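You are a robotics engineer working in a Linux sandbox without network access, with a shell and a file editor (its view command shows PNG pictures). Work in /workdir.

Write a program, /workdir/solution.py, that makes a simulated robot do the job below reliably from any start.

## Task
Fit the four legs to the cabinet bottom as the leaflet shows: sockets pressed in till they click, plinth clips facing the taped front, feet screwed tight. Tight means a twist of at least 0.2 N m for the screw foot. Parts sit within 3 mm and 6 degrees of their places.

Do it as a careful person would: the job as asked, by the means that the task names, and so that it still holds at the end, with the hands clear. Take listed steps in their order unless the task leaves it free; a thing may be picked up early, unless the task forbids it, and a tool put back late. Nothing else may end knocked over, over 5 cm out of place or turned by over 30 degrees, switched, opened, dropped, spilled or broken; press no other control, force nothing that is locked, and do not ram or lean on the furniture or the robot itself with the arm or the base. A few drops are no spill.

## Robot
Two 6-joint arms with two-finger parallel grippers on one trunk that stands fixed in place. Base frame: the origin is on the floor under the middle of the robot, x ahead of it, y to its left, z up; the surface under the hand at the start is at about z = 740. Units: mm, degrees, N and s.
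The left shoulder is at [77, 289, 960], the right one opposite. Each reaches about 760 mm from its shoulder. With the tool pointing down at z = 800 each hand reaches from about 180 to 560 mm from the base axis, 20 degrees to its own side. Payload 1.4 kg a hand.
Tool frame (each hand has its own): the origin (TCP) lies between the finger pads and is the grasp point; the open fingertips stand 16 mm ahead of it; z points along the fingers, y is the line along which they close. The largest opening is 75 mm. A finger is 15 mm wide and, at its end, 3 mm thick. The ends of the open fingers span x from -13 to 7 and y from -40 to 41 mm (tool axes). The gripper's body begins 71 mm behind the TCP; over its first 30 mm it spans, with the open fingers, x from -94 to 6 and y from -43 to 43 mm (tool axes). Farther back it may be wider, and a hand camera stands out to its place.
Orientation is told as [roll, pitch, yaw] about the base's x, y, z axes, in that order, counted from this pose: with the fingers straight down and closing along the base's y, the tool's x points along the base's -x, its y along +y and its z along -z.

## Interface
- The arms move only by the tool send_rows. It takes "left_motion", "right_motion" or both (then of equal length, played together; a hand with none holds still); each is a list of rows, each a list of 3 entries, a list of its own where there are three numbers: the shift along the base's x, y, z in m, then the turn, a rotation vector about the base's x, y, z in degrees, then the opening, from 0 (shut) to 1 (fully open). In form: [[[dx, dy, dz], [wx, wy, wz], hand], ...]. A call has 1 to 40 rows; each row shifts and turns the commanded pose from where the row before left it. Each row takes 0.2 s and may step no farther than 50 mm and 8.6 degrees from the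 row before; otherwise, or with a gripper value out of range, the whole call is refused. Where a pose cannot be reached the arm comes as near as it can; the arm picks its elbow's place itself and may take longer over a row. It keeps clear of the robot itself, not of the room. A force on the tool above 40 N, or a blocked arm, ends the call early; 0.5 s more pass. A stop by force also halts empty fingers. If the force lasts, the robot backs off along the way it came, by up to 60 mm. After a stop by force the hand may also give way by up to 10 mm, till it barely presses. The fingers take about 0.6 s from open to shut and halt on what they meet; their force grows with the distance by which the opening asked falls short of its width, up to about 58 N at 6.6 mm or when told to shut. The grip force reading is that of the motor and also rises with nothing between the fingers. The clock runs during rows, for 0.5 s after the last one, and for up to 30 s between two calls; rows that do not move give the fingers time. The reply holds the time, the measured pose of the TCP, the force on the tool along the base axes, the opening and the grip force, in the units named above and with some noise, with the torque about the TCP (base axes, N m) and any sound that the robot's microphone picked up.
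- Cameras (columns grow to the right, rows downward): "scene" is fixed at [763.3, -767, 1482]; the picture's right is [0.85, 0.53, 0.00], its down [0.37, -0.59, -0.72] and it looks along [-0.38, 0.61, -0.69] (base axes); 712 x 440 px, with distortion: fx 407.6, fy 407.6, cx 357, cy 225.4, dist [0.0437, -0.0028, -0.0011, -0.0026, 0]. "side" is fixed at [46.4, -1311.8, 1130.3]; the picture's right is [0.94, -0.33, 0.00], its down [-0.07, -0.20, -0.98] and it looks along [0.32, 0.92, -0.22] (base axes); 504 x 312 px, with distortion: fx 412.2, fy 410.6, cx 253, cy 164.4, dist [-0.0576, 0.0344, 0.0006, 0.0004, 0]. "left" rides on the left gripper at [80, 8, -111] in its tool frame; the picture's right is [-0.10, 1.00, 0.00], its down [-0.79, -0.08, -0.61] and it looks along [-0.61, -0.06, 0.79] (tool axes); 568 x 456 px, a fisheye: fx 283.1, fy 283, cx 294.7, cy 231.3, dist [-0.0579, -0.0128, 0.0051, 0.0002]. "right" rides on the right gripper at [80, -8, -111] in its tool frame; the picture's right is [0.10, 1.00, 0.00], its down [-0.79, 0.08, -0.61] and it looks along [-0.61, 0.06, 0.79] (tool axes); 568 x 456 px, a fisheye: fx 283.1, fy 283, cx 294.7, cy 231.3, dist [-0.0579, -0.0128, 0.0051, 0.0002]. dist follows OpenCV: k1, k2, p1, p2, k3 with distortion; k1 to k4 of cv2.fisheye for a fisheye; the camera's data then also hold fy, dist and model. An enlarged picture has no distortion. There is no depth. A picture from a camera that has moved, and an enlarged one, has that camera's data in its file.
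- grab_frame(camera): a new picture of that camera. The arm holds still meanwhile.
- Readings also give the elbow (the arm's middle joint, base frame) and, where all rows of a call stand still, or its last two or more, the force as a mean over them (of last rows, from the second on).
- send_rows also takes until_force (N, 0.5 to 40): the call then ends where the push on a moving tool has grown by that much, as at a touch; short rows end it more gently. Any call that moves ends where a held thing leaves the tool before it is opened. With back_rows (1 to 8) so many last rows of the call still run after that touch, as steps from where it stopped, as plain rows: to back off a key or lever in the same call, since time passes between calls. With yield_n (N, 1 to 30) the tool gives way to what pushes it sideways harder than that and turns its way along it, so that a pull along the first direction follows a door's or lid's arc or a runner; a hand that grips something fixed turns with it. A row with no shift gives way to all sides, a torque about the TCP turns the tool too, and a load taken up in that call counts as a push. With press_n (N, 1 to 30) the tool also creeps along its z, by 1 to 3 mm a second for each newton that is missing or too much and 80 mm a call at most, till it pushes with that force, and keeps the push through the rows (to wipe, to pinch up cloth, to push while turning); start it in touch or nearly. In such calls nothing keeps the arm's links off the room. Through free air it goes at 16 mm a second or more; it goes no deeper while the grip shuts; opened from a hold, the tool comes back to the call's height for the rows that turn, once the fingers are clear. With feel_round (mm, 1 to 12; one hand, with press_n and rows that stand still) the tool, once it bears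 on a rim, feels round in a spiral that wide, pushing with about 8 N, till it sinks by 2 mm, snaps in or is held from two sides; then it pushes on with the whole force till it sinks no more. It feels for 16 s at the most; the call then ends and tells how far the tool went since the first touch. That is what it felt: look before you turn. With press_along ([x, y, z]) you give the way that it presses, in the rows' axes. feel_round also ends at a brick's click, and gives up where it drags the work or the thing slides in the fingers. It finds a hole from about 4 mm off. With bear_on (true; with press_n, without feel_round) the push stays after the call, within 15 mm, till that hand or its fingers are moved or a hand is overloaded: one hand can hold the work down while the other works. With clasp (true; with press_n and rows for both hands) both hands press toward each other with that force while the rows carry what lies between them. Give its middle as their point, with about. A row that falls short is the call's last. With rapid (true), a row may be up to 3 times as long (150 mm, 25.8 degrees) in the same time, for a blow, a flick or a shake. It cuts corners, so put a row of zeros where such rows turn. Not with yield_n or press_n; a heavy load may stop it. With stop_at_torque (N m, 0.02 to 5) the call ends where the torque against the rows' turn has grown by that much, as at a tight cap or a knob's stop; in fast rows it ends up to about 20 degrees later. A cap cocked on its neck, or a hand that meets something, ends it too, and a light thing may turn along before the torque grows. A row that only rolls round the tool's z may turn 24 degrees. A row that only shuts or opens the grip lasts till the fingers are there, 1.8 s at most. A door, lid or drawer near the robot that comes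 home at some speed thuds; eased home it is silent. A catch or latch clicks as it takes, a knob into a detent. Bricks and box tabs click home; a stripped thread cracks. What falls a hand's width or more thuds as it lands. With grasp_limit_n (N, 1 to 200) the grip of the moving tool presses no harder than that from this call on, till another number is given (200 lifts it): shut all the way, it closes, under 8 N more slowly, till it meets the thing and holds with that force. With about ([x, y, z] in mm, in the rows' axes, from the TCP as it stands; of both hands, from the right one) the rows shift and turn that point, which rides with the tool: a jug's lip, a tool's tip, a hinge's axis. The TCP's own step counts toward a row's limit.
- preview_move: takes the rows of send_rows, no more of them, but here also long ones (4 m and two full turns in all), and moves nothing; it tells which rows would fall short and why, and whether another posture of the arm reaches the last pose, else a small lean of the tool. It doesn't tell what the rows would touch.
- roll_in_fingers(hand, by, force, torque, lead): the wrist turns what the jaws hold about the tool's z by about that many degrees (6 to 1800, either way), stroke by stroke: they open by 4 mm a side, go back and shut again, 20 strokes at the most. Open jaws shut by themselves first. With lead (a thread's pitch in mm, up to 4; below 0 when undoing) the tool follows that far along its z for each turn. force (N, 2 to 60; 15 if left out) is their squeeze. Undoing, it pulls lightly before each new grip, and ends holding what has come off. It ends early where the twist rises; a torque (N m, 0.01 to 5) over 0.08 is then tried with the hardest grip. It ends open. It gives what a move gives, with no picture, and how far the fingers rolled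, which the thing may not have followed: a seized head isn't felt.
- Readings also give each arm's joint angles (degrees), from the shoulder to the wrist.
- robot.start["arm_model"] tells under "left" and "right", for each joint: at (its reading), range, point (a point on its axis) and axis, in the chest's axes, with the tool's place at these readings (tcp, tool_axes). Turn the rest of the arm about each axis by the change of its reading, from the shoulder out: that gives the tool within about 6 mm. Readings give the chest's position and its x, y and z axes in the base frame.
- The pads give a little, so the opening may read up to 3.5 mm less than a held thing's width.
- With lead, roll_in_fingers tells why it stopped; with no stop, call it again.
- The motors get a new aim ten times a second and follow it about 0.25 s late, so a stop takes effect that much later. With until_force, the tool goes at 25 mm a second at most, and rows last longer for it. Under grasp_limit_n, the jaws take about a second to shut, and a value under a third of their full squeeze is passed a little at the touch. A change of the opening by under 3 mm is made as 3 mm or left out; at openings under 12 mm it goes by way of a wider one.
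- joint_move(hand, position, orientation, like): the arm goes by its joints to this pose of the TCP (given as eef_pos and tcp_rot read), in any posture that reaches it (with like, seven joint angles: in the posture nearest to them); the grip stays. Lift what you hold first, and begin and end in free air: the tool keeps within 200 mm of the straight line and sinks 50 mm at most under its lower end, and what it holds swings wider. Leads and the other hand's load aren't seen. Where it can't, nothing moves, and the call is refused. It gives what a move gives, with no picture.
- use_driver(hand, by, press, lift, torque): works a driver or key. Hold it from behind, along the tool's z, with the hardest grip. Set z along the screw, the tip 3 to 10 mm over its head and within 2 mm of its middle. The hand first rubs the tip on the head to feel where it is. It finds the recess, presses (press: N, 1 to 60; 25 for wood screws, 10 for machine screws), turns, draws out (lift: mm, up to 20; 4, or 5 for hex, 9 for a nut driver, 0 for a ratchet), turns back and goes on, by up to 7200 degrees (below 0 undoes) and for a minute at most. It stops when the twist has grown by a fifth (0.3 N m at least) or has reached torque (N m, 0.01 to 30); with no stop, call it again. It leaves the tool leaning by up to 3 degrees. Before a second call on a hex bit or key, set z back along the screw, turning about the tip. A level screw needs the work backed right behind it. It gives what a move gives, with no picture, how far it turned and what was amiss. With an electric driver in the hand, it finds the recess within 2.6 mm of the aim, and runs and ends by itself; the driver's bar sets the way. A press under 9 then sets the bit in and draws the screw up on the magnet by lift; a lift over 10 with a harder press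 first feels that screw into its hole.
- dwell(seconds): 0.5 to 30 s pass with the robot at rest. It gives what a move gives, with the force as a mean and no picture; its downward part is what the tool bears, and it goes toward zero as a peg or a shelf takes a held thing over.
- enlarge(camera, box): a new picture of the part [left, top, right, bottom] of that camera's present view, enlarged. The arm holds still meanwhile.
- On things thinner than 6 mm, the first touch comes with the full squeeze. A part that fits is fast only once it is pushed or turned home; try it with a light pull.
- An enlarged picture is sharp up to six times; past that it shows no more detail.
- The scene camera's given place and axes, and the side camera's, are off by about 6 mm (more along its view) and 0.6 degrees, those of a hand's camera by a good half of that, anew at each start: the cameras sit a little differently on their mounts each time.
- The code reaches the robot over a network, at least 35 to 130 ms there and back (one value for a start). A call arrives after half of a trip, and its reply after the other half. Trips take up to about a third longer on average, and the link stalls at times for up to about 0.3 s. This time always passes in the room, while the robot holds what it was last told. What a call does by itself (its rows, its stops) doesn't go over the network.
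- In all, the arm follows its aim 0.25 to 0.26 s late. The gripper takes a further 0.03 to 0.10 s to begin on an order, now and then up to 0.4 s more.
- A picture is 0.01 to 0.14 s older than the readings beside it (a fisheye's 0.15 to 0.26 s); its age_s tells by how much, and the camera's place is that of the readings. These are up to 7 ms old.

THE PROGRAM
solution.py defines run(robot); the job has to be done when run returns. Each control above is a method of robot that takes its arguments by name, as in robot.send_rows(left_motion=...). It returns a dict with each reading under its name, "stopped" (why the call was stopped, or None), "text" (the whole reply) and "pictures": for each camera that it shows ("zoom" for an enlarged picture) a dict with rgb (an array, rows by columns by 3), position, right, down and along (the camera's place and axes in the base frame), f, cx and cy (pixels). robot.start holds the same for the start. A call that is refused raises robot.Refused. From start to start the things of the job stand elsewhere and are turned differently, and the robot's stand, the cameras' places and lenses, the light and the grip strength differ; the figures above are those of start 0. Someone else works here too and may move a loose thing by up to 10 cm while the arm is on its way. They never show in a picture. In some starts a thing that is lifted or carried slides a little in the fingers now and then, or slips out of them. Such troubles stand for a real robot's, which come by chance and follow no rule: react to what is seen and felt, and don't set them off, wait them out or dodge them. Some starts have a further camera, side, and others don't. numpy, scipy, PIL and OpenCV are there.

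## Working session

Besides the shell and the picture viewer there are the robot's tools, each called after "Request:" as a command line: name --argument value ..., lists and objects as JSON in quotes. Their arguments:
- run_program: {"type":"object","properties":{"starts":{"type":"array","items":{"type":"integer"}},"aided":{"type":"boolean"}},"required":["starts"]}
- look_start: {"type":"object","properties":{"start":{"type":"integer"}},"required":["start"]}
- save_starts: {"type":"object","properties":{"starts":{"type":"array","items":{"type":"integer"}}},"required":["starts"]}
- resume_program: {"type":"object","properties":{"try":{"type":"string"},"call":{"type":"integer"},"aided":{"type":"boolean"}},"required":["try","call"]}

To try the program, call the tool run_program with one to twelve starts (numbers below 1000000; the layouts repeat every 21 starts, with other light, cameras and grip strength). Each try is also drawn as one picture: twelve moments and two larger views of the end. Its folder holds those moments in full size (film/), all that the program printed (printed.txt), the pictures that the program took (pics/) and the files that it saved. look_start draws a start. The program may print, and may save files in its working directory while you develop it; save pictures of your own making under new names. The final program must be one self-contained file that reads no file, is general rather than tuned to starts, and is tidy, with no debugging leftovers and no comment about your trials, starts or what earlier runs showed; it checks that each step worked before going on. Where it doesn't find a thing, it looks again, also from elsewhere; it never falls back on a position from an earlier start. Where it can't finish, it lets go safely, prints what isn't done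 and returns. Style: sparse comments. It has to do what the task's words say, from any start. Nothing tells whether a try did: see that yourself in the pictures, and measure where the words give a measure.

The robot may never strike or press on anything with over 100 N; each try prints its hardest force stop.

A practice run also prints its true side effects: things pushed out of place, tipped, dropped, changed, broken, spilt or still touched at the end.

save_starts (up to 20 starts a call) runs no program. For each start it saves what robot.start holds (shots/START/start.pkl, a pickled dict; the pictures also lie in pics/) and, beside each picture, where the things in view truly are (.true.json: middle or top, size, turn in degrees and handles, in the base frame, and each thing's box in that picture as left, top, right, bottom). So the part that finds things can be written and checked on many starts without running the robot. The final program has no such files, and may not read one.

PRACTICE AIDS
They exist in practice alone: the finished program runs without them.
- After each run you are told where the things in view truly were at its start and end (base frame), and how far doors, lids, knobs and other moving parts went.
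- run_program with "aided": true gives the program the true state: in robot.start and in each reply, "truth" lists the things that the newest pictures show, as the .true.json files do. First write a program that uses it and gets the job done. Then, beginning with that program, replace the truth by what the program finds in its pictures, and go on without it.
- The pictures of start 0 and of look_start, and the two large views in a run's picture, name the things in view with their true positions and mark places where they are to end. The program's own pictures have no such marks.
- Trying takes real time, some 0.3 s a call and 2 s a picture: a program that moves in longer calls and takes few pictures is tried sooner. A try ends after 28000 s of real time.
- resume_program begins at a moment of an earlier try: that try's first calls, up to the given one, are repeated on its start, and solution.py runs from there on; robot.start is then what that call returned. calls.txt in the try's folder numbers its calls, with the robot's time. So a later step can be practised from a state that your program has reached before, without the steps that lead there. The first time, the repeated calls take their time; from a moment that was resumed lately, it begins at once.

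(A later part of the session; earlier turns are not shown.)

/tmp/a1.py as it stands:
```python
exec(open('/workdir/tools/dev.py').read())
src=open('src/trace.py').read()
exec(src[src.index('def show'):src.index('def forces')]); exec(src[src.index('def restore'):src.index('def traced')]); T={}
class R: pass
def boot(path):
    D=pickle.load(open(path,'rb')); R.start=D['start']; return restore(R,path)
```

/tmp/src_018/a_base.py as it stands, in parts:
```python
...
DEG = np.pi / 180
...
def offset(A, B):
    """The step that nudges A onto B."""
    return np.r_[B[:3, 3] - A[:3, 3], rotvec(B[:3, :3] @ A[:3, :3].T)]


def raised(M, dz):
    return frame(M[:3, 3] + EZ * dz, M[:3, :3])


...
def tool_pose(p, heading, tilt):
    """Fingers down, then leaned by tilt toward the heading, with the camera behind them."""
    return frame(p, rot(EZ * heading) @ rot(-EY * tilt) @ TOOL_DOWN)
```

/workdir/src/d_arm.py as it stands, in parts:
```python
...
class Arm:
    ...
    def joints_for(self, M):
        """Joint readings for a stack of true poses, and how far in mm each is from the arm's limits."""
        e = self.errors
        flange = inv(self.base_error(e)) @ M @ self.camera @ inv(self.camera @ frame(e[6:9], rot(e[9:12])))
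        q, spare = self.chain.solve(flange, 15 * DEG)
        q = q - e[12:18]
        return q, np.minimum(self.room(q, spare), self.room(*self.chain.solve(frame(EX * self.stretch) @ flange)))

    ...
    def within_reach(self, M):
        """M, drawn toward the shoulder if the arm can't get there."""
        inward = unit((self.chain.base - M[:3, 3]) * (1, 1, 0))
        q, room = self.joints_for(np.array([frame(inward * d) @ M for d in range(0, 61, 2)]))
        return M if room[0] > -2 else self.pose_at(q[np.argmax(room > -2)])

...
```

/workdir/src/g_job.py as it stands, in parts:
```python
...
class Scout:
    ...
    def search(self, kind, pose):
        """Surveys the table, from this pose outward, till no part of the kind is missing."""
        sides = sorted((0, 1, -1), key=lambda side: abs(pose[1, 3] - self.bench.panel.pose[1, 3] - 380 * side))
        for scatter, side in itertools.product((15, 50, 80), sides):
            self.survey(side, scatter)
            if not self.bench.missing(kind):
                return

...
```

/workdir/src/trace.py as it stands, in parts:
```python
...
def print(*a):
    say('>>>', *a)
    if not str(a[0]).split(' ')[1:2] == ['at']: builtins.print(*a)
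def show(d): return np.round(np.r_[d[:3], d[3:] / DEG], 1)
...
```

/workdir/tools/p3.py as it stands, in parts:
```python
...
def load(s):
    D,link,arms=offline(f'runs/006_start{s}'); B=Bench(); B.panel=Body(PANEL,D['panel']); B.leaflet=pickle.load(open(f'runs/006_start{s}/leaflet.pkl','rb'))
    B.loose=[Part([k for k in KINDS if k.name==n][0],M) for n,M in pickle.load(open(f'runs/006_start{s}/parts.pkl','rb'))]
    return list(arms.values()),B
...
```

```bash
cd /workdir && python3 - <<'E'
import glob,re
for d in sorted(glob.glob('runs/018_start*')+glob.glob('runs/016_start*')):
    L=open(d+'/dev.txt').read().split('\n'); on=False
    for l in L:
        if ' == ' in l: on='socket' in l
        if not on: continue
        if ' dest (True' in l: h=re.search(r"h-?\d+ t-?\d+ r-?\d+ room-?\d+",l).group(0); out=d[5:]+' '+h
        if ' sink ' in l: out+=' | '+l.split('sink')[1].split(' T')[0].replace('True','T').split('->')[0][:3]+l.split('->')[1].split(' T')[0]; c=int(l.split()[0])
        if '   ! ' in l and 'blocked' in l: out+=' BLK'
        if ' press ' in l: print(out,'press',l.split()[3],int(l.split()[0])-c); out=''
E
```

```text
016_start0 h-38 t25 r0 room45 |  [-2.1  0.6  6.1 -0.1 -0.1  0. ] calls 2 F[ 4.2 -2.3  8.5] press True 2
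016_start0 h-38 t45 r0 room33 |  [-1.5  0.9  3.4  0.2  0.1 -0.3] calls 2 F[0.  1.2 8.9] BLK press False 2
 press True 13
016_start0 h-98 t5 r0 room92 |  [-0.5 -1.1  5.1 -0.4 -0.1 -0.3] calls 3 F[ 2.5 -1.3  8.6] press True 2
016_start0 h-98 t20 r0 room58 |  [-0.2  0.3  6.9  0.1  0.   0.1] calls 1 F[-1.4  0.   3.1] BLK press True 5
 press True 19
016_start13 h-10 t40 r-0 room32 |  [-1.8  0.6  2.6 -0.3  0.6 -0.3] calls 2 F[ 5.9 -2.6  8.6] BLK press False 2
 BLK press False 11
 BLK press False 21
 BLK press False 35
 BLK press False 51
 BLK press False 61
 BLK press False 71
 BLK press False 91
 BLK press False 100
 BLK press False 111
 BLK press False 121
 BLK press False 130
 BLK press False 140
 BLK press False 150
 BLK press False 160
 BLK press True 174
016_start13 h-11 t50 r-0 room18 |  [-2.4 -0.2  2.2  0.7  0.8 -0.2] calls 2 F[ 6.8 -4.9  7.8] BLK press False 2
 BLK press False 13
 BLK press True 22
016_start13 h-11 t10 r-0 room102 |  [-0.4 -0.1  6.6 -0.2  0.3  0.1] calls 1 F[-1.6  0.3  5.1] press True 2
016_start13 h-131 t-0 r0 room59 |  [-0.4 -0.6  4.  -0.  -0.4 -0.1] calls 3 F[-1.7  1.1  8.9] press True 2
016_start17 h-2 t40 r-0 room23 |  [-2.2 -1.   2.9 -0.3  1.2 -0.3] calls 2 F[-9.3  3.7  9.5] BLK press False 2
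 BLK press False 12
 BLK press True 20
016_start17 h58 t45 r0 room27 |  [-1.8 -1.5  5.2 -0.5  0.6 -0.2] calls 2 F[0.8 0.3 6.7] BLK press True 2
016_start17 h-62 t55 r-0 room78 |  [-0.7  0.5  3.6  0.4 -0.1  0.1] calls 2 F[-1.3  1.9  9.9] press True 1
016_start19 h-26 t40 r-0 room30 |  [-1.4  0.5  2.8  0.4 -0.5 -0.3] calls 2 F[ 2.2 -2.   9.5] BLK press False 2
 press True 13
016_start19 h-26 t15 r-0 room53 |  [ 0.5 -3.4  4.2 -0.6 -0.2 -0.6] calls 3 F[ 2.1 -1.1  9.4] press True 2
016_start19 h-26 t15 r-0 room44 |  [-1.5 -0.7  4.   0.2  0.2 -0.2] calls 2 F[ 3.8 -4.7  6.7] press True 2
016_start19 h-26 t5 r-0 room105 |  [ 0.5 -0.2  5.   0.4 -0.2  0.1] calls 2 F[-0.9  1.6  8.3] press True 2
016_start4 h-50 t45 r0 room21 |  [-1.1  1.8  2.1  0.2 -0.3  0. ] calls 2 F[-6.7  4.3  7.1] BLK press False 2
 BLK press True 12
016_start4 h10 t25 r0 room53 |  [-0.9  0.5  4.4  0.6  0.7 -0.2] calls 2 F[ 0.4 -0.3  9.1] press True 2
016_start4 h-50 t20 r0 room51 |  [-1.8 -0.5  3.6  1.1  0.  -0.4] calls 3 F[-3.7  7.3  7.9] press True 2
016_start4 h-50 t50 r0 room46 |  [ 0.7  0.4  6.1  0.2 -0.3 -0.4] calls 1 F[-2.3  3.4  8.6] press True 2
016_start7 h62 t50 r0 room13 |  [-1.8 -1.9  2.9 -0.9  0.7 -0.2] calls 2 F[-7.4 -1.2  8.4] BLK press False 2
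 BLK press False 19
 BLK press False 29
 BLK press True 40
016_start7 h2 t40 r-0 room32 |  [-0.9 -0.8  2.6 -0.4  0.9 -0.2] calls 2 F[1.2 0.1 7.9] BLK press False 2
 BLK press False 11
 BLK press False 20
 BLK press False 30
 BLK press False 40
 BLK press False 49
 BLK press False 66
 BLK press False 76
 BLK press False 86
 BLK press False 98
 BLK press True 108
 BLK press False 118
 BLK press False 127
 BLK press False 136
 BLK press False 146
 BLK press False 156
 BLK press False 166
 BLK press False 177
 BLK press False 191
 BLK press False 201
 BLK press False 212
 BLK press False 222
 BLK press False 232
 BLK press False 242
 BLK press False 252
018_start21 h-38 t25 r0 room47 |  [-1.4  0.1  5.4  0.1  0.5  0. ] calls 2 F[ 1.5 -0.4  8. ] press True 1
018_start21 h-38 t45 r0 room30 |  [ 0.3  0.7  2.9  0.7 -0.1  0.1] calls 2 F[-0.6  1.2  9. ] press True 1
018_start21 h-38 t5 r0 room94 |  [-0.3 -0.7  4.7  0.   0.1 -0.1] calls 2 F[1.6 0.6 9.4] press True 1
018_start21 h-98 t20 r0 room59 |  [-0.8  0.3  4.4 -0.2  0.1 -0.2] calls 2 F[ 0.9 -2.1  8.4] press True 1
018_start24 h-46 t45 r-0 room28 |  [0.  0.4 1.5 0.7 0.2 0.1] calls 2 F[0.8 0.5 8.7] press True 1
018_start24 h-46 t20 r-0 room39 |  [-0.9  0.4  3.7 -0.3  0.4 -0.2] calls 2 F[-1.7 -0.2  8.3] press True 1
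018_start24 h-46 t20 r-0 room60 |  [-1.1  0.1  3.8  0.1  0.4 -0.3] calls 2 F[-4.3  5.4  6.4] press True 1
018_start24 h-106 t5 r0 room96 |  [-1.7 -1.   4.6 -0.6  0.9 -0.1] calls 2 F[-5.4  2.   8.1] press True 1
018_start25 h-50 t45 r0 room24 |  [-0.8  1.6  2.4  0.6  0.3 -0.1] calls 2 F[ 0.4 -0.4  7.9] press True 1
018_start25 h10 t20 r0 room38 |  [-0.7  0.   4.4 -0.5  0.4 -0.1] calls 2 F[-0.2 -0.5  8. ] press True 1
018_start25 h-50 t25 r0 room70 |  [-1.   0.8  4.1  0.1 -0.6 -0.3] calls 2 F[ 1.1 -1.6  8. ] press True 1
018_start25 h-110 t50 r0 room47 |  [ 0.1  2.3  6.5  0.3  0.3 -0.3] calls 3 F[ 0.3 -1.2  6.6] press True 1
018_start27 h-54 t45 r-0 room31 |  [ 0.3  1.1  1.5  0.5 -0.2  0.5] calls 2 F[ 2.6 -1.9  7.2] press True 1
018_start27 h6 t20 r-0 room33 |  [-1.   0.3  3.6 -0.   0.1 -0.1] calls 2 F[ 2.2 -1.4  8. ] press True 1
018_start27 h6 t20 r-0 room62 |  [-2.   0.   4.3 -0.6  0.5 -0.4] calls 2 F[ 1.7 -2.8  7. ] press True 1
018_start27 h6 t20 r-0 room102 |  [-1.   1.   5.6 -0.1  0.3 -0.1] calls 2 F[ 1.1 -2.7  6.8] press True 1
018_start28 h2 t45 r0 room33 |  [-2.3  0.7  2.9 -0.1  0.6  0.5] calls 2 F[ 0.2 -0.9  8. ] press True 1
018_start28 h2 t40 r0 room34 |  [-0.8  0.1  2.2 -0.4 -0.4 -0.1] calls 2 F[ 7.5 -2.8  7.9] press True 1
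018_start28 h2 t30 r0 room37 |  [-1.7 -0.1  3.  -0.3 -0.1 -0.4] calls 2 F[ 1.4 -0.9  8.6] press True 1
018_start28 h2 t30 r0 room120 |  [-1.7  0.   4.5  0.   0.4 -0.1] calls 2 F[0.4 0.2 6.4] press True 2
018_start29 h-22 t45 r-0 room18 |  [-2.2  1.7  4.4  0.3  0.6 -0.3] calls 2 F[ 6.3 -3.5  8.2] press True 1
018_start29 h-22 t25 r-0 room48 |  [-1.1  1.2  5.   0.5 -0.4  0.1] calls 2 F[-1.4  1.8  8.5] press True 1
018_start29 h-82 t25 r-0 room56 |  [ 0.2  1.9  4.8  0.3 -0.4  0.3] calls 2 F[-5.7  4.6  9.1] press True 1
018_start29 h-82 t25 r-0 room103 |  [-0.3  0.4  6.   0.4 -0.3 -0.1] calls 2 F[2.4 0.8 7.3] press True 1
018_start31 h-54 t40 r-0 room30 |  [-2.2  0.5  0.6 -0.1  0.8  0.4] calls 2 F[-3.4  2.2  8.2] press True 1
018_start31 h-54 t15 r-0 room44 |  [-1.5  0.2  3.4  0.3  0.2 -0.2] calls 2 F[-4.2  1.4  7.3] press True 1
018_start31 h-54 t15 r-0 room52 |  [-2.8  1.2  4.6  0.5  1.5 -0.4] calls 3 F[ 0.5 -0.7  9.4] press True 1
018_start31 h-54 t10 r-0 room115 |  [-1.6  0.1  5.9 -0.4  0.8  0. ] calls 2 F[ 0.7 -1.8  6.4] press True 1
018_start34 h-10 t40 r-0 room32 |  [ 2.  -0.8  6.8 -0.2 -0.3  0. ] calls 2 F[-8.2  3.1  8.8] BLK BLK press True 3
018_start34 h-10 t50 r-0 room23 |  [ 1.3 -0.8  6.6 -0.  -0.3 -0.1] calls 2 F[ 3.1 -3.3  8.9] BLK BLK press False 3
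018_start34 h-10 t51 r-0 room26 BLK |  [-2.7 -0.2  2.6 -0.2  0.8 -0.4] calls 3 F[ 2.9 -3.6  8.6] press True 1
018_start34 h-10 t10 r-0 room103 |  [-0.9 -0.   5.  -0.2  0.5  0.1] calls 2 F[ 0.3 -1.2  7.8] press True 1
018_start34 h-130 t5 r-0 room57 |  [-3.5  3.7  4.2  1.   0.8 -0.8] calls 3 F[-1.8  1.   9. ] press True 1
018_start36 h6 t40 r0 room35 |  [-1.8 -1.3  3.5 -0.5  0.5 -0.2] calls 2 F[ 0.8 -0.2  8.6] press True 1
018_start36 h6 t35 r0 room25 |  [-2.6 -0.9  3.4 -0.2  0.5 -0.1] calls 2 F[-9.7  4.2  9.8] press True 1
018_start36 h6 t35 r0 room27 |  [-2.7 -0.2  4.5 -0.8  0.4 -0.4] calls 2 F[ 1.  -1.3  8.2] press True 1
018_start36 h-114 t30 r0 room56 |  [-0.1  1.1  5.6  0.   0.  -0.1] calls 2 F[-2.7  0.6  8.2] press True 1
018_start38 h-2 t40 r0 room25 |  [-2.1  0.2  2.8  0.4  0.4  0.2] calls 2 F[-2.5  3.3 10.1] press True 1
018_start38 h58 t45 r-0 room27 |  [-0.4 -6.1  2.7 -0.4  0.1 -0.6] calls 3 F[2.7 0.4 9.2] press True 1
018_start38 h58 t25 r0 room52 |  [-1.5 -0.8  5.2 -0.1 -0.   0.1] calls 2 F[ 1.2  0.3 10. ] press True 1
018_start38 h118 t5 r-0 room67 |  [-2.3  0.6  4.9 -0.   0.3  0.1] calls 2 F[1.  0.4 9.2] press True 1
018_start39 h-2 t45 r0 room16 |  [-2.3 -0.4  4.  -0.2  0.6 -0.3] calls 2 F[ 0.  -1.4  7.6] press True 1
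018_start39 h58 t35 r-0 room29 |  [-0.8 -3.1  2.8  0.9  1.  -0.3] calls 3 F[0.5 0.  8.3] press True 1
018_start39 h-62 t25 r-0 room126 |  [-1.   0.5  4.7 -0.3  0.2 -0.1] calls 2 F[-2.1 -0.2  7.7] press True 1
018_start39 h-62 t35 r0 room50 |  [-0.4  1.1  4.4  0.3  0.2  0.2] calls 2 F[ 0.2 -1.5  7.3] press True 1
018_start40 h-26 t37 r0 room21 |  [-2.3  0.1  2.6  0.5  0.7 -0.8] calls 2 F[-6.2  6.1  8.5] press True 1
018_start40 h-26 t15 r-0 room53 |  [-1.2  0.3  4.7 -0.1 -0.2 -0.1] calls 2 F[ 1.3 -0.3 10. ] press True 1
018_start40 h-26 t15 r-0 room44 |  [ 0.8  1.6  4.  -0.7  0.8 -0.2] calls 3 F[ 1.1 -1.3  8.8] press True 1
018_start40 h-26 t5 r-0 room105 |  [-0.4 -0.2  4.3 -0.2  0.4 -0.1] calls 2 F[-3.7  1.   6.5] press True 1
```

```bash
cd /workdir && python3 - <<'E'
import glob,re,numpy as np
rows=[]
for d in sorted(glob.glob('runs/018_start*')+glob.glob('runs/016_start*')):
    L=open(d+'/dev.txt').read().split('\n'); on=False
    for l in L:
        if ' == ' in l: on='socket' in l
        if not on: continue
        if ' dest (True' in l:
            m=re.search(r"'([lr])\((-?\d+) (-?\d+) (-?\d+) h(-?\d+) t(-?\d+)",l); s=1 if m[1]=='l' else -1; r=np.hypot(int(m[2])-60,int(m[3])-300*s); t=int(m[6])
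        if ' sink ' in l:
            v=[float(x) for x in re.search(r'-> \[(.*?)\]',l)[1].split()]; n=int(re.search(r'calls (\d)',l)[1])
            rows.append((r,t,v[2],n,v[0],v[1],d[5:]))
for r in sorted(rows): print('%4.0f t%2d h%5.1f n%d %5.1f %5.1f %s'%r, '  corr %.1f'%(r[2]+(3*(r[0]/650)**2 if r[3]>1 else 0)))
E
```

```text
 326 t25 h  6.0 n2  -0.3   0.4 018_start29   corr 6.8
 334 t 5 h  5.0 n2   0.5  -0.2 016_start19   corr 5.8
 342 t 5 h  4.3 n2  -0.4  -0.2 018_start40   corr 5.1
 345 t 5 h  4.7 n2  -0.3  -0.7 018_start21   corr 5.5
 357 t 5 h  5.1 n3  -0.5  -1.1 016_start0   corr 6.0
 370 t20 h  5.6 n2  -1.0   1.0 018_start27   corr 6.6
 376 t50 h  6.1 n1   0.7   0.4 016_start4   corr 6.1
 377 t 5 h  4.6 n2  -1.7  -1.0 018_start24   corr 5.6
 384 t50 h  6.5 n3   0.1   2.3 018_start25   corr 7.5
 391 t10 h  5.9 n2  -1.6   0.1 018_start31   corr 7.0
 392 t30 h  5.6 n2  -0.1   1.1 018_start36   corr 6.7
 414 t10 h  5.0 n2  -0.9  -0.0 018_start34   corr 6.2
 415 t25 h  5.2 n2  -1.5  -0.8 018_start38   corr 6.4
 421 t10 h  6.6 n1  -0.4  -0.1 016_start13   corr 6.6
 426 t55 h  3.6 n2  -0.7   0.5 016_start17   corr 4.9
 432 t30 h  4.5 n2  -1.7   0.0 018_start28   corr 5.8
 438 t 5 h  4.9 n2  -2.3   0.6 018_start38   corr 6.3
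 443 t25 h  4.7 n2  -1.0   0.5 018_start39   corr 6.1
 461 t20 h  4.4 n2  -0.8   0.3 018_start21   corr 5.9
 468 t20 h  6.9 n1  -0.2   0.3 016_start0   corr 6.9
 475 t25 h  4.8 n2   0.2   1.9 018_start29   corr 6.4
 486 t15 h  4.2 n3   0.5  -3.4 016_start19   corr 5.9
 490 t25 h  5.0 n2  -1.1   1.2 018_start29   corr 6.7
 491 t 5 h  4.2 n3  -3.5   3.7 018_start34   corr 5.9
 493 t15 h  4.7 n2  -1.2   0.3 018_start40   corr 6.4
 494 t 0 h  4.0 n3  -0.4  -0.6 016_start13   corr 5.7
 499 t15 h  4.0 n2  -1.5  -0.7 016_start19   corr 5.8
 508 t15 h  4.0 n3   0.8   1.6 018_start40   corr 5.8
 508 t20 h  4.3 n2  -2.0   0.0 018_start27   corr 6.1
 523 t20 h  3.7 n2  -0.9   0.4 018_start24   corr 5.6
 523 t25 h  5.4 n2  -1.4   0.1 018_start21   corr 7.3
 524 t35 h  4.5 n2  -2.7  -0.2 018_start36   corr 6.5
 524 t25 h  4.4 n2  -0.9   0.5 016_start4   corr 6.4
 529 t20 h  3.6 n3  -1.8  -0.5 016_start4   corr 5.6
 533 t20 h  4.4 n2  -0.7   0.0 018_start25   corr 6.4
 533 t25 h  6.1 n2  -2.1   0.6 016_start0   corr 8.1
 535 t20 h  3.8 n2  -1.1   0.1 018_start24   corr 5.8
 540 t25 h  4.1 n2  -1.0   0.8 018_start25   corr 6.2
 542 t15 h  4.6 n3  -2.8   1.2 018_start31   corr 6.7
 544 t20 h  3.6 n2  -1.0   0.3 018_start27   corr 5.7
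 550 t15 h  3.4 n2  -1.5   0.2 018_start31   corr 5.5
 553 t30 h  3.0 n2  -1.7  -0.1 018_start28   corr 5.2
 568 t35 h  3.4 n2  -2.6  -0.9 018_start36   corr 5.7
 569 t35 h  4.4 n2  -0.4   1.1 018_start39   corr 6.7
 578 t35 h  2.8 n3  -0.8  -3.1 018_start39   corr 5.2
 600 t45 h  4.4 n2  -2.2   1.7 018_start29   corr 7.0
 600 t40 h  3.5 n2  -1.8  -1.3 018_start36   corr 6.1
 607 t45 h  2.9 n2   0.3   0.7 018_start21   corr 5.5
 608 t40 h  2.8 n2  -2.1   0.2 018_start38   corr 5.4
 613 t40 h  2.8 n2  -1.4   0.5 016_start19   corr 5.5
 613 t45 h  3.4 n2  -1.5   0.9 016_start0   corr 6.1
 617 t40 h  2.2 n2  -0.8   0.1 018_start28   corr 4.9
 619 t45 h  2.7 n3  -0.4  -6.1 018_start38   corr 5.4
 619 t37 h  2.6 n2  -2.3   0.1 018_start40   corr 5.3
 619 t45 h  2.9 n2  -2.3   0.7 018_start28   corr 5.6
 620 t45 h  5.2 n2  -1.8  -1.5 016_start17   corr 7.9
 621 t40 h  2.6 n2  -0.9  -0.8 016_start7   corr 5.3
 621 t40 h  2.6 n2  -1.8   0.6 016_start13   corr 5.3
 621 t40 h  2.9 n2  -2.2  -1.0 016_start17   corr 5.6
 621 t40 h  6.8 n2   2.0  -0.8 018_start34   corr 9.5
 626 t50 h  2.9 n2  -1.8  -1.9 016_start7   corr 5.7
 628 t45 h  4.0 n2  -2.3  -0.4 018_start39   corr 6.8
 648 t45 h  1.5 n2   0.3   1.1 018_start27   corr 4.5
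 649 t45 h  2.1 n2  -1.1   1.8 016_start4   corr 5.1
 650 t45 h  1.5 n2   0.0   0.4 018_start24   corr 4.5
 657 t45 h  2.4 n2  -0.8   1.6 018_start25   corr 5.5
 668 t40 h  0.6 n2  -2.2   0.5 018_start31   corr 3.8
 673 t50 h  6.6 n2   1.3  -0.8 018_start34   corr 9.8
 673 t51 h 18.8 n3  -1.6 -32.9 018_start34   corr 22.0
 673 t55 h  7.3 n3 -10.9 -45.4 018_start34   corr 10.5
 674 t51 h  2.6 n3  -2.7  -0.2 018_start34   corr 5.8
 678 t50 h  2.2 n2  -2.4  -0.2 016_start13   corr 5.5
```

```bash
cd /workdir && sed -n '/== foot/,$p' runs/018_start21/dev.txt | head -42 | cut -c1-200; grep -B12 -A12 'slipped out' runs/018_start34/dev.txt | cut -c1-200;  grep -B8 -A3 'does not turn' runs/018_start24/dev.txt runs/018_start29/dev.txt -h | cut -c1-200
```

```text
 296  575 == foot (-92, -104) real 1434
 296  575  choose (359.5 -405.0 758.5 y-86.7 l75.1) r(357 -442 770 h-93 t-15 r-0 room71) w57 cpu 0.6
 299  585  loose [ 0.   0.   2.3 -0.3 -1.3  0.4] 0.93 TRUE d[ 32.7 -22.8  -2.5] y-176.0 t75
 299  585  choose (359.6 -405.0 760.8 y-85.3 l74.9) r(357 -442 772 h-93 t-15 r-0 room71) w57 cpu 0.1
 300  588  reach True [-0.8 -0.2 -1.3  0.4  0.1  0.1]
 301  590  squeeze True F[-0.4  1.   0.9] T0.02 w55.0
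 302  591  dest (True, True, '(551.1 110.0 840.0 y67.0 l0.0)', 'r(551 110 878 h59 t60 r0 room64)') cpu 0.0
 304  597  load True [ -2.8   0.6   0.5   0.1 -10.6   0.6] 0.81 TRUE d[  5.1 -10.6  -3.3] y-13.0 t1
 304  597 >>> foot at (-92, -104): it lies differently in the fingers.
 304  597  dest (True, True, '(551.1 110.0 840.0 y67.0 l0.0)', 'r(554 114 876 h59 t49 r-0 room24)') cpu 0.0
 306  599  load False [ 1.5 -0.1 -2.9 -0.9  2.1 -0.5] 0.70 TRUE d[ 6.2 -9.5 -5.1] y-13.0 t11
 306  599  seat [-1.5  0.2  1.5  0.   0.   0. ] 0.88 [-1.6  0.6  1.5  0.2  0.  -0.5]
 310  611  sink True [-0.6 -0.1 23.2  0.2 -0.2 -0. ] -> [ 3.6  2.8 16.5  1.1 -0.2 -0.7] calls 3 F[-0.6  0.3  6.2] T-0.03 w55.0
 311  614  release (-92.3 -106.4 100.3 y-145.3 l0.8) F[-3.6 -3.3  4. ] T0.06 w55.0
 313  617  fitted [ 0.9  3.7 13.  -4.1 -6.6 -0. ] 0.52 TRUE d[15.5 -4.3 -4.8] y-49.0 t40
 313  617  stroke l(549 109 879 h37 t45 r0 room24) span 120
 318  630 panel [-0.9 -0.2  0.   0.   0.   0. ] 0.97
 320  634  fitted [ 0.9  3.7 13.   0.   0.   0. ] 0.40 TRUE d[13.9 -2.5 -5. ] y-49.0 t40
 320  634  tight False 13.0
 320  634 >>> foot at (-92, -104): it is not on its leg.
 333  657 survey (0, 15) f(281 -289 l0) f(478 -305 l0) f(490 -485 l0)
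 344  677 survey (1, 15) f(281 -289 l0) f(478 -305 l0) f(490 -485 l0)
 355  696 survey (-1, 15) f(281 -289 l0) f(478 -305 l0) f(490 -485 l0)
 369  730 survey (0, 50) f(281 -289 l0) f(478 -305 l0) f(490 -485 l0)
 380  750 survey (1, 50) f(281 -289 l0) f(478 -305 l0) f(490 -485 l0)
 391  770 survey (-1, 50) f(281 -289 l0) f(478 -305 l0) f(490 -485 l0)
 405  801 survey (0, 80) f(281 -289 l0) f(478 -305 l0) f(490 -485 l0)
 416  822 survey (1, 80) f(281 -289 l0) f(478 -305 l0) f(490 -485 l0)
 427  843 survey (-1, 80) f(281 -289 l0) f(478 -305 l0) f(490 -485 l0)
 427  843  choose (280.9 -288.7 748.1 y-4.7 l0.4) l(280 -287 787 h-65 t55 r0 room31) w57 cpu 0.4
 430  858  loose [-0.1  2.1  1.7 -0.2  0.4  1.3] 0.71 TRUE d[ 25.2 -30.3  -0.7] y141.0 t0
 430  858  choose (280.8 -286.7 749.7 y-3.4 l0.1) l(280 -285 788 h-63 t55 r0 room32) w57 cpu 0.2
 433  863  reach True [-0.8 -0.5  1.4 -0.1 -0.2 -0.2]
 434  865  squeeze True F[0.  0.6 0.7] T-0.01 w56.0
 435  866  dest (True, True, '(550.2 109.8 840.0 y52.0 l0.0)', 'l(549 110 879 h-8 t55 r-0 room113)') cpu 0.0
 436  871    ! None thud
 437  871  load False [-1.4 -0.1  1.8 -0.2 -0.  -0.4] 0.81 TRUE d[  2.8 -14.1  -0.6] y-163.0 t0
 437  871  seat [-0.2  0.7  0.   0.   0.   0. ] 0.73 [ 0.   0.6  0.  -0.1 -0.1  0. ]
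 439  874  sink True [-0.4  0.4 21.  -0.1  0.2  0. ] -> [ 0.2 -0.1 15.8 -0.  -0.3 -0.2] calls 1 F[ 0.2 -0.4  2. ] T0.03 w56.0
 440  876  release (-90.4 -104.8 96.6 y-160.0 l0.3) F[-0.5  0.   1.8] T0.07 w56.0
 442  880  fitted [-1.2  1.  15.8  0.1  0.1  0.2] 0.90 TRUE d[  3.9 -13.7   0.2] y157.0 t0
 442  880  stroke l(549 108 879 h37 t45 r0 room25) span 120
 493 1179  choose (648.6 -325.4 758.5 y17.6 l73.7) r(683 -319 767 h11 t41 r-0 room49) w57 cpu 0.4
 496 1184  reach True [-0.6 -0.1 -1.4 -0.1  0.4  0.1]
 497 1186  squeeze True F[0.2 0.5 0.8] T-0.01 w55.4
 498 1187  dest (False, np.True_, '(515.7 -74.7 776.0 y86.6 l73.8)', 'r(522 -40 782 h80 t41 r0 room74)') cpu 0.5
 500 1193  load False [ 0.4  0.4 -0.8  0.6  1.2  0.1] 0.76 TRUE d[-4.6 20.1 -0.3] y-50.0 t74
 502 1196  release (110.5 2.5 18.2 y-174.0 l73.5) F[-0.2  1.6  1.6] T-0.06 w55.4
 503 1199  choose (515.7 -74.7 776.0 y86.6 l73.8) l(522 -38 789 h80 t-39 r0 room20) w57 cpu 0.1
 506 1209  loose [ 4.2  2.6  1.4 -0.1 -0.2  0.9] 0.86 TRUE d[-7.2 16.2 -1.5] y-57.0 t74
 506 1209  choose (519.9 -72.1 777.4 y87.3 l73.9) l(526 -35 791 h81 t-39 r-0 room20) w57 cpu 0.1
 508 1213  reach True [ 1.7 -0.4  5.7 -0.2 -1.2  0.1]
 509 1215  squeeze True F[-2.   0.3  1.9] T-0.01 w55.4
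 510 1216    ! stopped in row 4 (left hand): the held thing left the tool; the commanded pose is now the  
 510 1216 >>> foot at (92, -104): it slipped out of the fingers.
 510 1216  release None F[-2.5  0.3  0.8] T0.04 w0.0
 524 1243 survey (0, 15) f(523 -48 l75)
 524 1243  choose (516.8 -67.9 775.3 y57.2 l74.6) l(527 -33 788 h68 t-29 r-14 room28) w57 cpu 0.1
 527 1253  loose [-0.4 -0.3  2.5 -0.4  1.3  0.3] 0.79 TRUE d[-5.9 17.9 -1.3] y-65.0 t75
 527 1253  choose (516.4 -68.2 777.8 y58.4 l75.4) l(527 -33 790 h69 t-30 r-15 room28) w57 cpu 0.1
 530 1258  reach True [-2.3  1.8 -0.7 -0.1  0.1 -0.2]
 531 1260  squeeze True F[ 2.3 -0.6  0.8] T0.03 w56.5
 532 1261  dest (True, True, '(416.6 -37.9 840.0 y-10.0 l0.0)', 'l(414 -37 879 h-11 t45 r-0 room112)') cpu 0.0
 534 1265  load False [ 0.7 -0.3  0.2  0.3 -1.  -1. ] 0.82 TRUE d[-4.  23.  -0.5] y-167.0 t0
 534 1265  seat [-1.3  6.   0.2  0.   0.   0. ] 0.82 [-1.1  6.   0.2 -0.  -0.1  0.2]
 537 1270  sink True [ 0.1  0.5 21.6 -0.4  0.3  0.2] -> [-0.2 -0.7 16.1 -0.1 -0.3  0.1] calls 1 F[-0.6  0.4  4.2] T0.01 w56.5
 538 1272  release (86.6 -107.5 97.1 y50.5 l0.2) F[-0.7 -0.1  2.5] T0.09 w56.5
 487 1248  sink True [-0.1 -0.7 22.9 -0.1 -0.2  0.1] -> [-1.8 -0.8 16.3 -0.   0.3  0.1] calls 1 F[1.2 1.9 4.5] T0.00 w56.1
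 488 1250  release (-93.7 -105.1 98.7 y35.6 l0.3) F[-0.4 -0.5  2.6] T0.07 w56.1
 490 1253  fitted [-0.2  1.6 17.2 -0.7  0.9 -2.7] 0.87 TRUE d[ 5.8 23.6 -1.2] y8.0 t1
 490 1253  stroke r(350 52 880 h154 t10 r0 room19) span 185
 492 1258  fitted [ 1.3  0.5 17.3 -0.5  0.   4.3] 0.78 TRUE d[ 4.7 24.7 -1.3] y8.0 t1
 496 1264  reach False [ 2.4  3.5 17.9  1.4 -1.3 -0.1]
 496 1264  release None F[2.3 1.3 6.8] T0.06 w75.0
 497 1267  tight False 16.0
 497 1267 >>> foot at (-92, -104): the foot does not turn with the fingers.
 498 1267  fitted [-0.6 -1.  17.3  0.7 -0.6  6.4] 0.79 TRUE d[ 4.8 24.8 -1.3] y10.0 t1
 498 1267  stroke r(350 52 880 h154 t10 r0 room19) span 185
 500 1269  fitted [-0.8 -1.1 17.1  0.4 -0.5  4.5] 0.77 TRUE d[ 5.  24.7 -1.1] y10.0 t1
--
 359  801  sink True [ 0.3 -0.5 22.1 -0.6 -0.1  0.1] -> [ 0.2 -0.  16.4  0.1 -0.7  0.1] calls 1 F[ 3.7 -1.8  4.7] T-0.01 w56.2
 360  804  release (88.7 106.5 97.2 y35.8 l0.9) F[-1.2 -0.6  2.2] T0.08 w56.2
 362  807  fitted [-3.1  1.2 16.5  0.2 -0.6  0.5] 0.86 TRUE d[ 30.9 -16.6  -0.5] y-127.0 t1
 362  807  stroke l(521 180 879 h55 t45 r0 room19) span 135
 364  811  fitted [-2.1  0.1 17.5  0.1 -0.6 -0.6] 0.90 TRUE d[ 29.9 -15.5  -1.5] y-127.0 t1
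 367  816  reach False [-0.3 -1.8  7.3 -0.8 -0.8 -0.1]
 367  816  release None F[-2.4  1.6 -1. ] T-0.01 w74.9
 368  819  tight False 16.0
 368  819 >>> foot at (92, 104): the foot does not turn with the fingers.
 369  819  fitted [-2.8  0.5 15.9  0.  -0.3  0.2] 0.89 TRUE d[ 30.4 -16.    0.1] y-127.0 t1
 369  819  stroke l(521 180 879 h55 t45 r0 room19) span 135
 371  820  fitted [-0.5 -0.9 18.3 -0.  -0.6 -1.6] 0.92 TRUE d[ 28.2 -14.6  -2.3] y-127.0 t1
 374  825  reach False [-0.1 -1.3  8.3 -0.5 -0.2 -0.3]
 374  825  release None F[-0.2  1.   1.2] T0.03 w74.9
 375  828  tight False 16.0
 375  828 >>> foot at (92, 104): the foot does not turn with the fingers.
 376  828  fitted [-1.2  0.1 18.  -0.2 -0.5 -1. ] 0.90 TRUE d[ 28.9 -15.7  -2. ] y-127.0 t1
 376  828  stroke l(521 180 879 h55 t45 r0 room19) span 135
 378  830  fitted [ 1.1 -1.9 19.1 -0.1 -0.6 -1.6] 0.91 TRUE d[ 26.6 -13.7  -3.1] y-127.0 t1
```

```bash
cd /workdir && ls runs/018_start24/state* runs/018_start29/state* | tr '\n' ' '; cat > /tmp/d1.py <<'E'
exec(open('/tmp/a1.py').read())
for s,ai,p,h,t,calls in ((24,1,(350,52,880),154,10,range(490,505)),(29,0,(521,180,879),55,45,range(362,384)),(31,1,(574,-133,879),101,40,[])):
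    job=boot(sorted(glob.glob(f'runs/018_start{s}/state*.pkl'))[-1]); a=job.arms[ai]
    for dz in (0,15,30,45,60):
        M=raised(tool_pose(p,h*DEG,t*DEG),dz); q,r=a.joints_for(M); print(s,dz,round(r,1),q/DEG,show(offset(M,a.within_reach(M))))
    print(a.chain.limits.T/DEG)
    L=pickle.load(open(f'runs/018_start{s}/log.pkl','rb'))
    for c,name,k,r in L:
        if c in calls and name=='send_rows':
            rows=k[a.name+'_motion']; print(c,len(rows),np.sum([x[0] for x in rows],0)*1000,r[a.name+'_eef_pos'],r[a.name+'_joint angles'])
E
python3 /tmp/d1.py
```

```text
runs/018_start24/state0073.pkl runs/018_start24/state0092.pkl runs/018_start24/state0111.pkl runs/018_start24/state0125.pkl runs/018_start24/state0141.pkl runs/018_start24/state0158.pkl runs/018_start24/state0179.pkl runs/018_start24/state0203.pkl runs/018_start24/state0237.pkl runs/018_start24/state0297.pkl runs/018_start24/state0313.pkl runs/018_start24/state0366.pkl runs/018_start24/state0423.pkl runs/018_start24/state0474.pkl runs/018_start24/state0540.pkl runs/018_start29/state0073.pkl runs/018_start29/state0087.pkl runs/018_start29/state0101.pkl runs/018_start29/state0116.pkl runs/018_start29/state0130.pkl runs/018_start29/state0151.pkl runs/018_start29/state0174.pkl runs/018_start29/state0195.pkl runs/018_start29/state0214.pkl runs/018_start29/state0243.pkl runs/018_start29/state0281.pkl runs/018_start29/state0343.pkl runs/018_start29/state0409.pkl runs/018_start29/state0448.pkl runs/018_start29/state0504.pkl 24 0 16.5 [ 53.31  49.93  54.18  76.06  78.05 -94.71] [0. 0. 0. 0. 0. 0.]
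24 15 9.3 [ 53.28  50.06  50.53  79.58  78.05 -94.74] [0. 0. 0. 0. 0. 0.]
24 30 1.5 [ 53.25  50.57  46.18  83.42  78.05 -94.77] [0. 0. 0. 0. 0. 0.]
24 45 -7.5 [ 53.22  51.62  40.82  87.74  78.05 -94.81] [-5.1 -6.2  0.   0.  -0.  -0. ]
24 60 -18.6 [ 53.18  53.58  33.66  92.94  78.05 -94.84] [-14. -17.   0.   0.  -0.  -0.]
[[-148.  -88.    2.  -88.    2. -118.]
 [ 173.  118.  175.   88.  178.  118.]]
491 20 [20.66 24.81 -4.83] [368.4, 103.6, 948.3] [53.4, 54.6, 0.0, 30.9, 87.6, 77.7, -94.7]
493 4 [ 4.49 -7.03  4.79] [370.7, 97.6, 947.8] [53.0, 54.6, 0.0, 31.0, 88.4, 78.1, -94.9]
494 3 [3.19 2.53 2.35] [374.5, 100.1, 954.3] [52.8, 54.7, 0.0, 29.3, 88.5, 78.2, -94.9]
495 3 [ 0.86  1.03 -2.42] [375.6, 100.9, 952.2] [52.9, 54.4, 0.0, 30.5, 87.4, 78.5, -94.9]
496 10 [-24.81 -18.52 -51.45] [355.3, 81.8, 919.0] [53.4, 49.4, 0.0, 46.9, 81.7, 78.4, -94.5]
497 10 [25.5  23.08 62.51] [377.0, 104.3, 964.7] [53.1, 53.8, 0.0, 28.9, 87.5, 78.7, -94.5]
499 5 [-13.97  -7.65 -10.87] [365.3, 96.6, 948.4] [53.3, 53.6, 0.0, 32.6, 88.2, 77.9, -94.9]
501 4 [ 0.92 -4.8  -3.09] [363.8, 92.9, 945.6] [53.2, 52.9, 0.0, 34.6, 87.8, 78.0, -94.4]
502 3 [3.72 1.13 3.67] [366.0, 93.8, 950.8] [53.2, 52.4, 0.0, 34.4, 87.4, 78.1, -94.8]
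503 3 [ 0.92 -1.29 -9.61] [367.7, 94.3, 944.4] [53.1, 53.8, 0.0, 33.2, 87.9, 78.5, -94.8]
504 8 [-20.14 -13.77 -36.78] [350.2, 77.3, 901.5] [53.5, 49.2, 0.0, 51.2, 79.5, 78.1, -94.7]
29 0 19.2 [ 23.51  55.69  50.32  67.84 131.52  72.75] [0. 0. 0. 0. 0. 0.]
29 15 14.8 [ 23.51  55.67  46.95  71.23 131.52  72.75] [0. 0. 0. 0. 0. 0.]
29 30 9.9 [ 23.51  56.04  42.84  74.97 131.52  72.75] [0. 0. 0. 0. 0. 0.]
29 45 4.6 [ 23.51  57.    37.6   79.25 131.52  72.75] [0. 0. 0. 0. 0. 0.]
29 60 -1.1 [ 23.51  59.05  30.19  84.61 131.52  72.75] [0. 0. 0. 0. 0. 0.]
[[-148.  -88.    2.  -88.    2. -118.]
 [ 173.  118.  175.   88.  178.  118.]]
363 16 [-5.52  3.57 -7.76] [551.3, 173.8, 934.1] [23.4, 58.5, 0.0, 30.9, 84.3, 131.8, 72.7]
365 3 [ 0.1  -3.7   0.32] [549.8, 172.5, 931.4] [23.6, 58.3, 0.0, 32.0, 83.9, 131.8, 72.8]
366 3 [ 1.57 -2.32  3.27] [551.1, 168.9, 935.4] [23.9, 59.0, 0.0, 29.8, 84.9, 131.8, 73.0]
367 8 [  1.94   3.68 -39.75] [551.4, 170.5, 896.1] [23.6, 54.5, 0.0, 47.1, 71.4, 131.2, 73.2]
368 11 [-2.51 -3.5  50.1 ] [551.5, 167.2, 948.5] [23.9, 58.6, 0.0, 27.3, 86.4, 131.1, 72.9]
370 3 [  1.7    8.14 -12.82] [550.1, 174.0, 933.4] [23.4, 58.6, 0.0, 30.8, 84.8, 131.6, 73.3]
372 3 [ 3.48 -4.07 -0.06] [554.4, 171.4, 932.6] [23.5, 58.9, 0.0, 30.6, 83.8, 131.9, 73.3]
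373 3 [-2.34 -1.69  8.79] [552.6, 170.9, 936.6] [23.7, 58.1, 0.0, 31.3, 83.7, 131.8, 73.4]
374 8 [ -0.5   -3.1  -48.28] [552.6, 167.8, 897.3] [23.8, 56.1, 0.0, 43.9, 73.4, 131.2, 72.8]
375 11 [-3.26  4.48 49.51] [550.2, 170.3, 945.3] [23.6, 59.2, 0.0, 26.7, 87.2, 130.9, 72.8]
377 3 [ 4.49  2.36 -8.53] [553.6, 172.6, 936.8] [23.4, 60.9, 0.0, 25.7, 87.2, 131.8, 73.1]
379 3 [-0.65 -2.92 -3.28] [551.8, 171.1, 927.1] [23.7, 62.6, 0.0, 24.5, 88.2, 131.9, 73.3]
380 3 [-0.21 -3.21 13.67] [553.1, 168.2, 942.0] [23.8, 60.9, 0.0, 24.3, 88.0, 131.4, 73.3]
381 9 [  2.74   5.34 -52.05] [554.3, 174.6, 891.3] [23.5, 56.7, 0.0, 44.6, 72.7, 132.9, 73.1]
382 2 [0. 0. 0.] [556.5, 172.3, 893.8] [23.4, 57.2, 0.0, 42.9, 73.3, 132.1, 72.5]
383 20 [ -3.23   1.98 -17.07] [555.2, 169.3, 897.0] [4.5, 51.0, 0.0, 55.2, 62.8, 43.9, -70.2]
31 0 -3.8 [ 14.37  55.32  48.08  68.52  49.9  -78.87] [-1.9 -0.6  0.   0.  -0.   0. ]
31 15 -13.6 [ 14.36  55.53  44.29  72.11  49.9  -78.88] [-7.6 -2.5  0.   0.  -0.   0. ]
31 30 -16.8 [ 14.36  56.2   39.61  76.12  49.9  -78.89] [-13.3  -4.3   0.    0.   -0.    0. ]
31 45 -19.8 [ 14.35  57.63  33.44  80.85  49.89 -78.89] [-22.8  -7.4   0.    0.   -0.    0. ]
31 60 -24.8 [ 14.35  58.77  27.98  85.2   49.89 -78.9 ] [-32.3 -10.5   0.    0.   -0.    0. ]
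[[-148.  -88.    2.  -88.    2. -118.]
 [ 173.  118.  175.   88.  178.  118.]]
```

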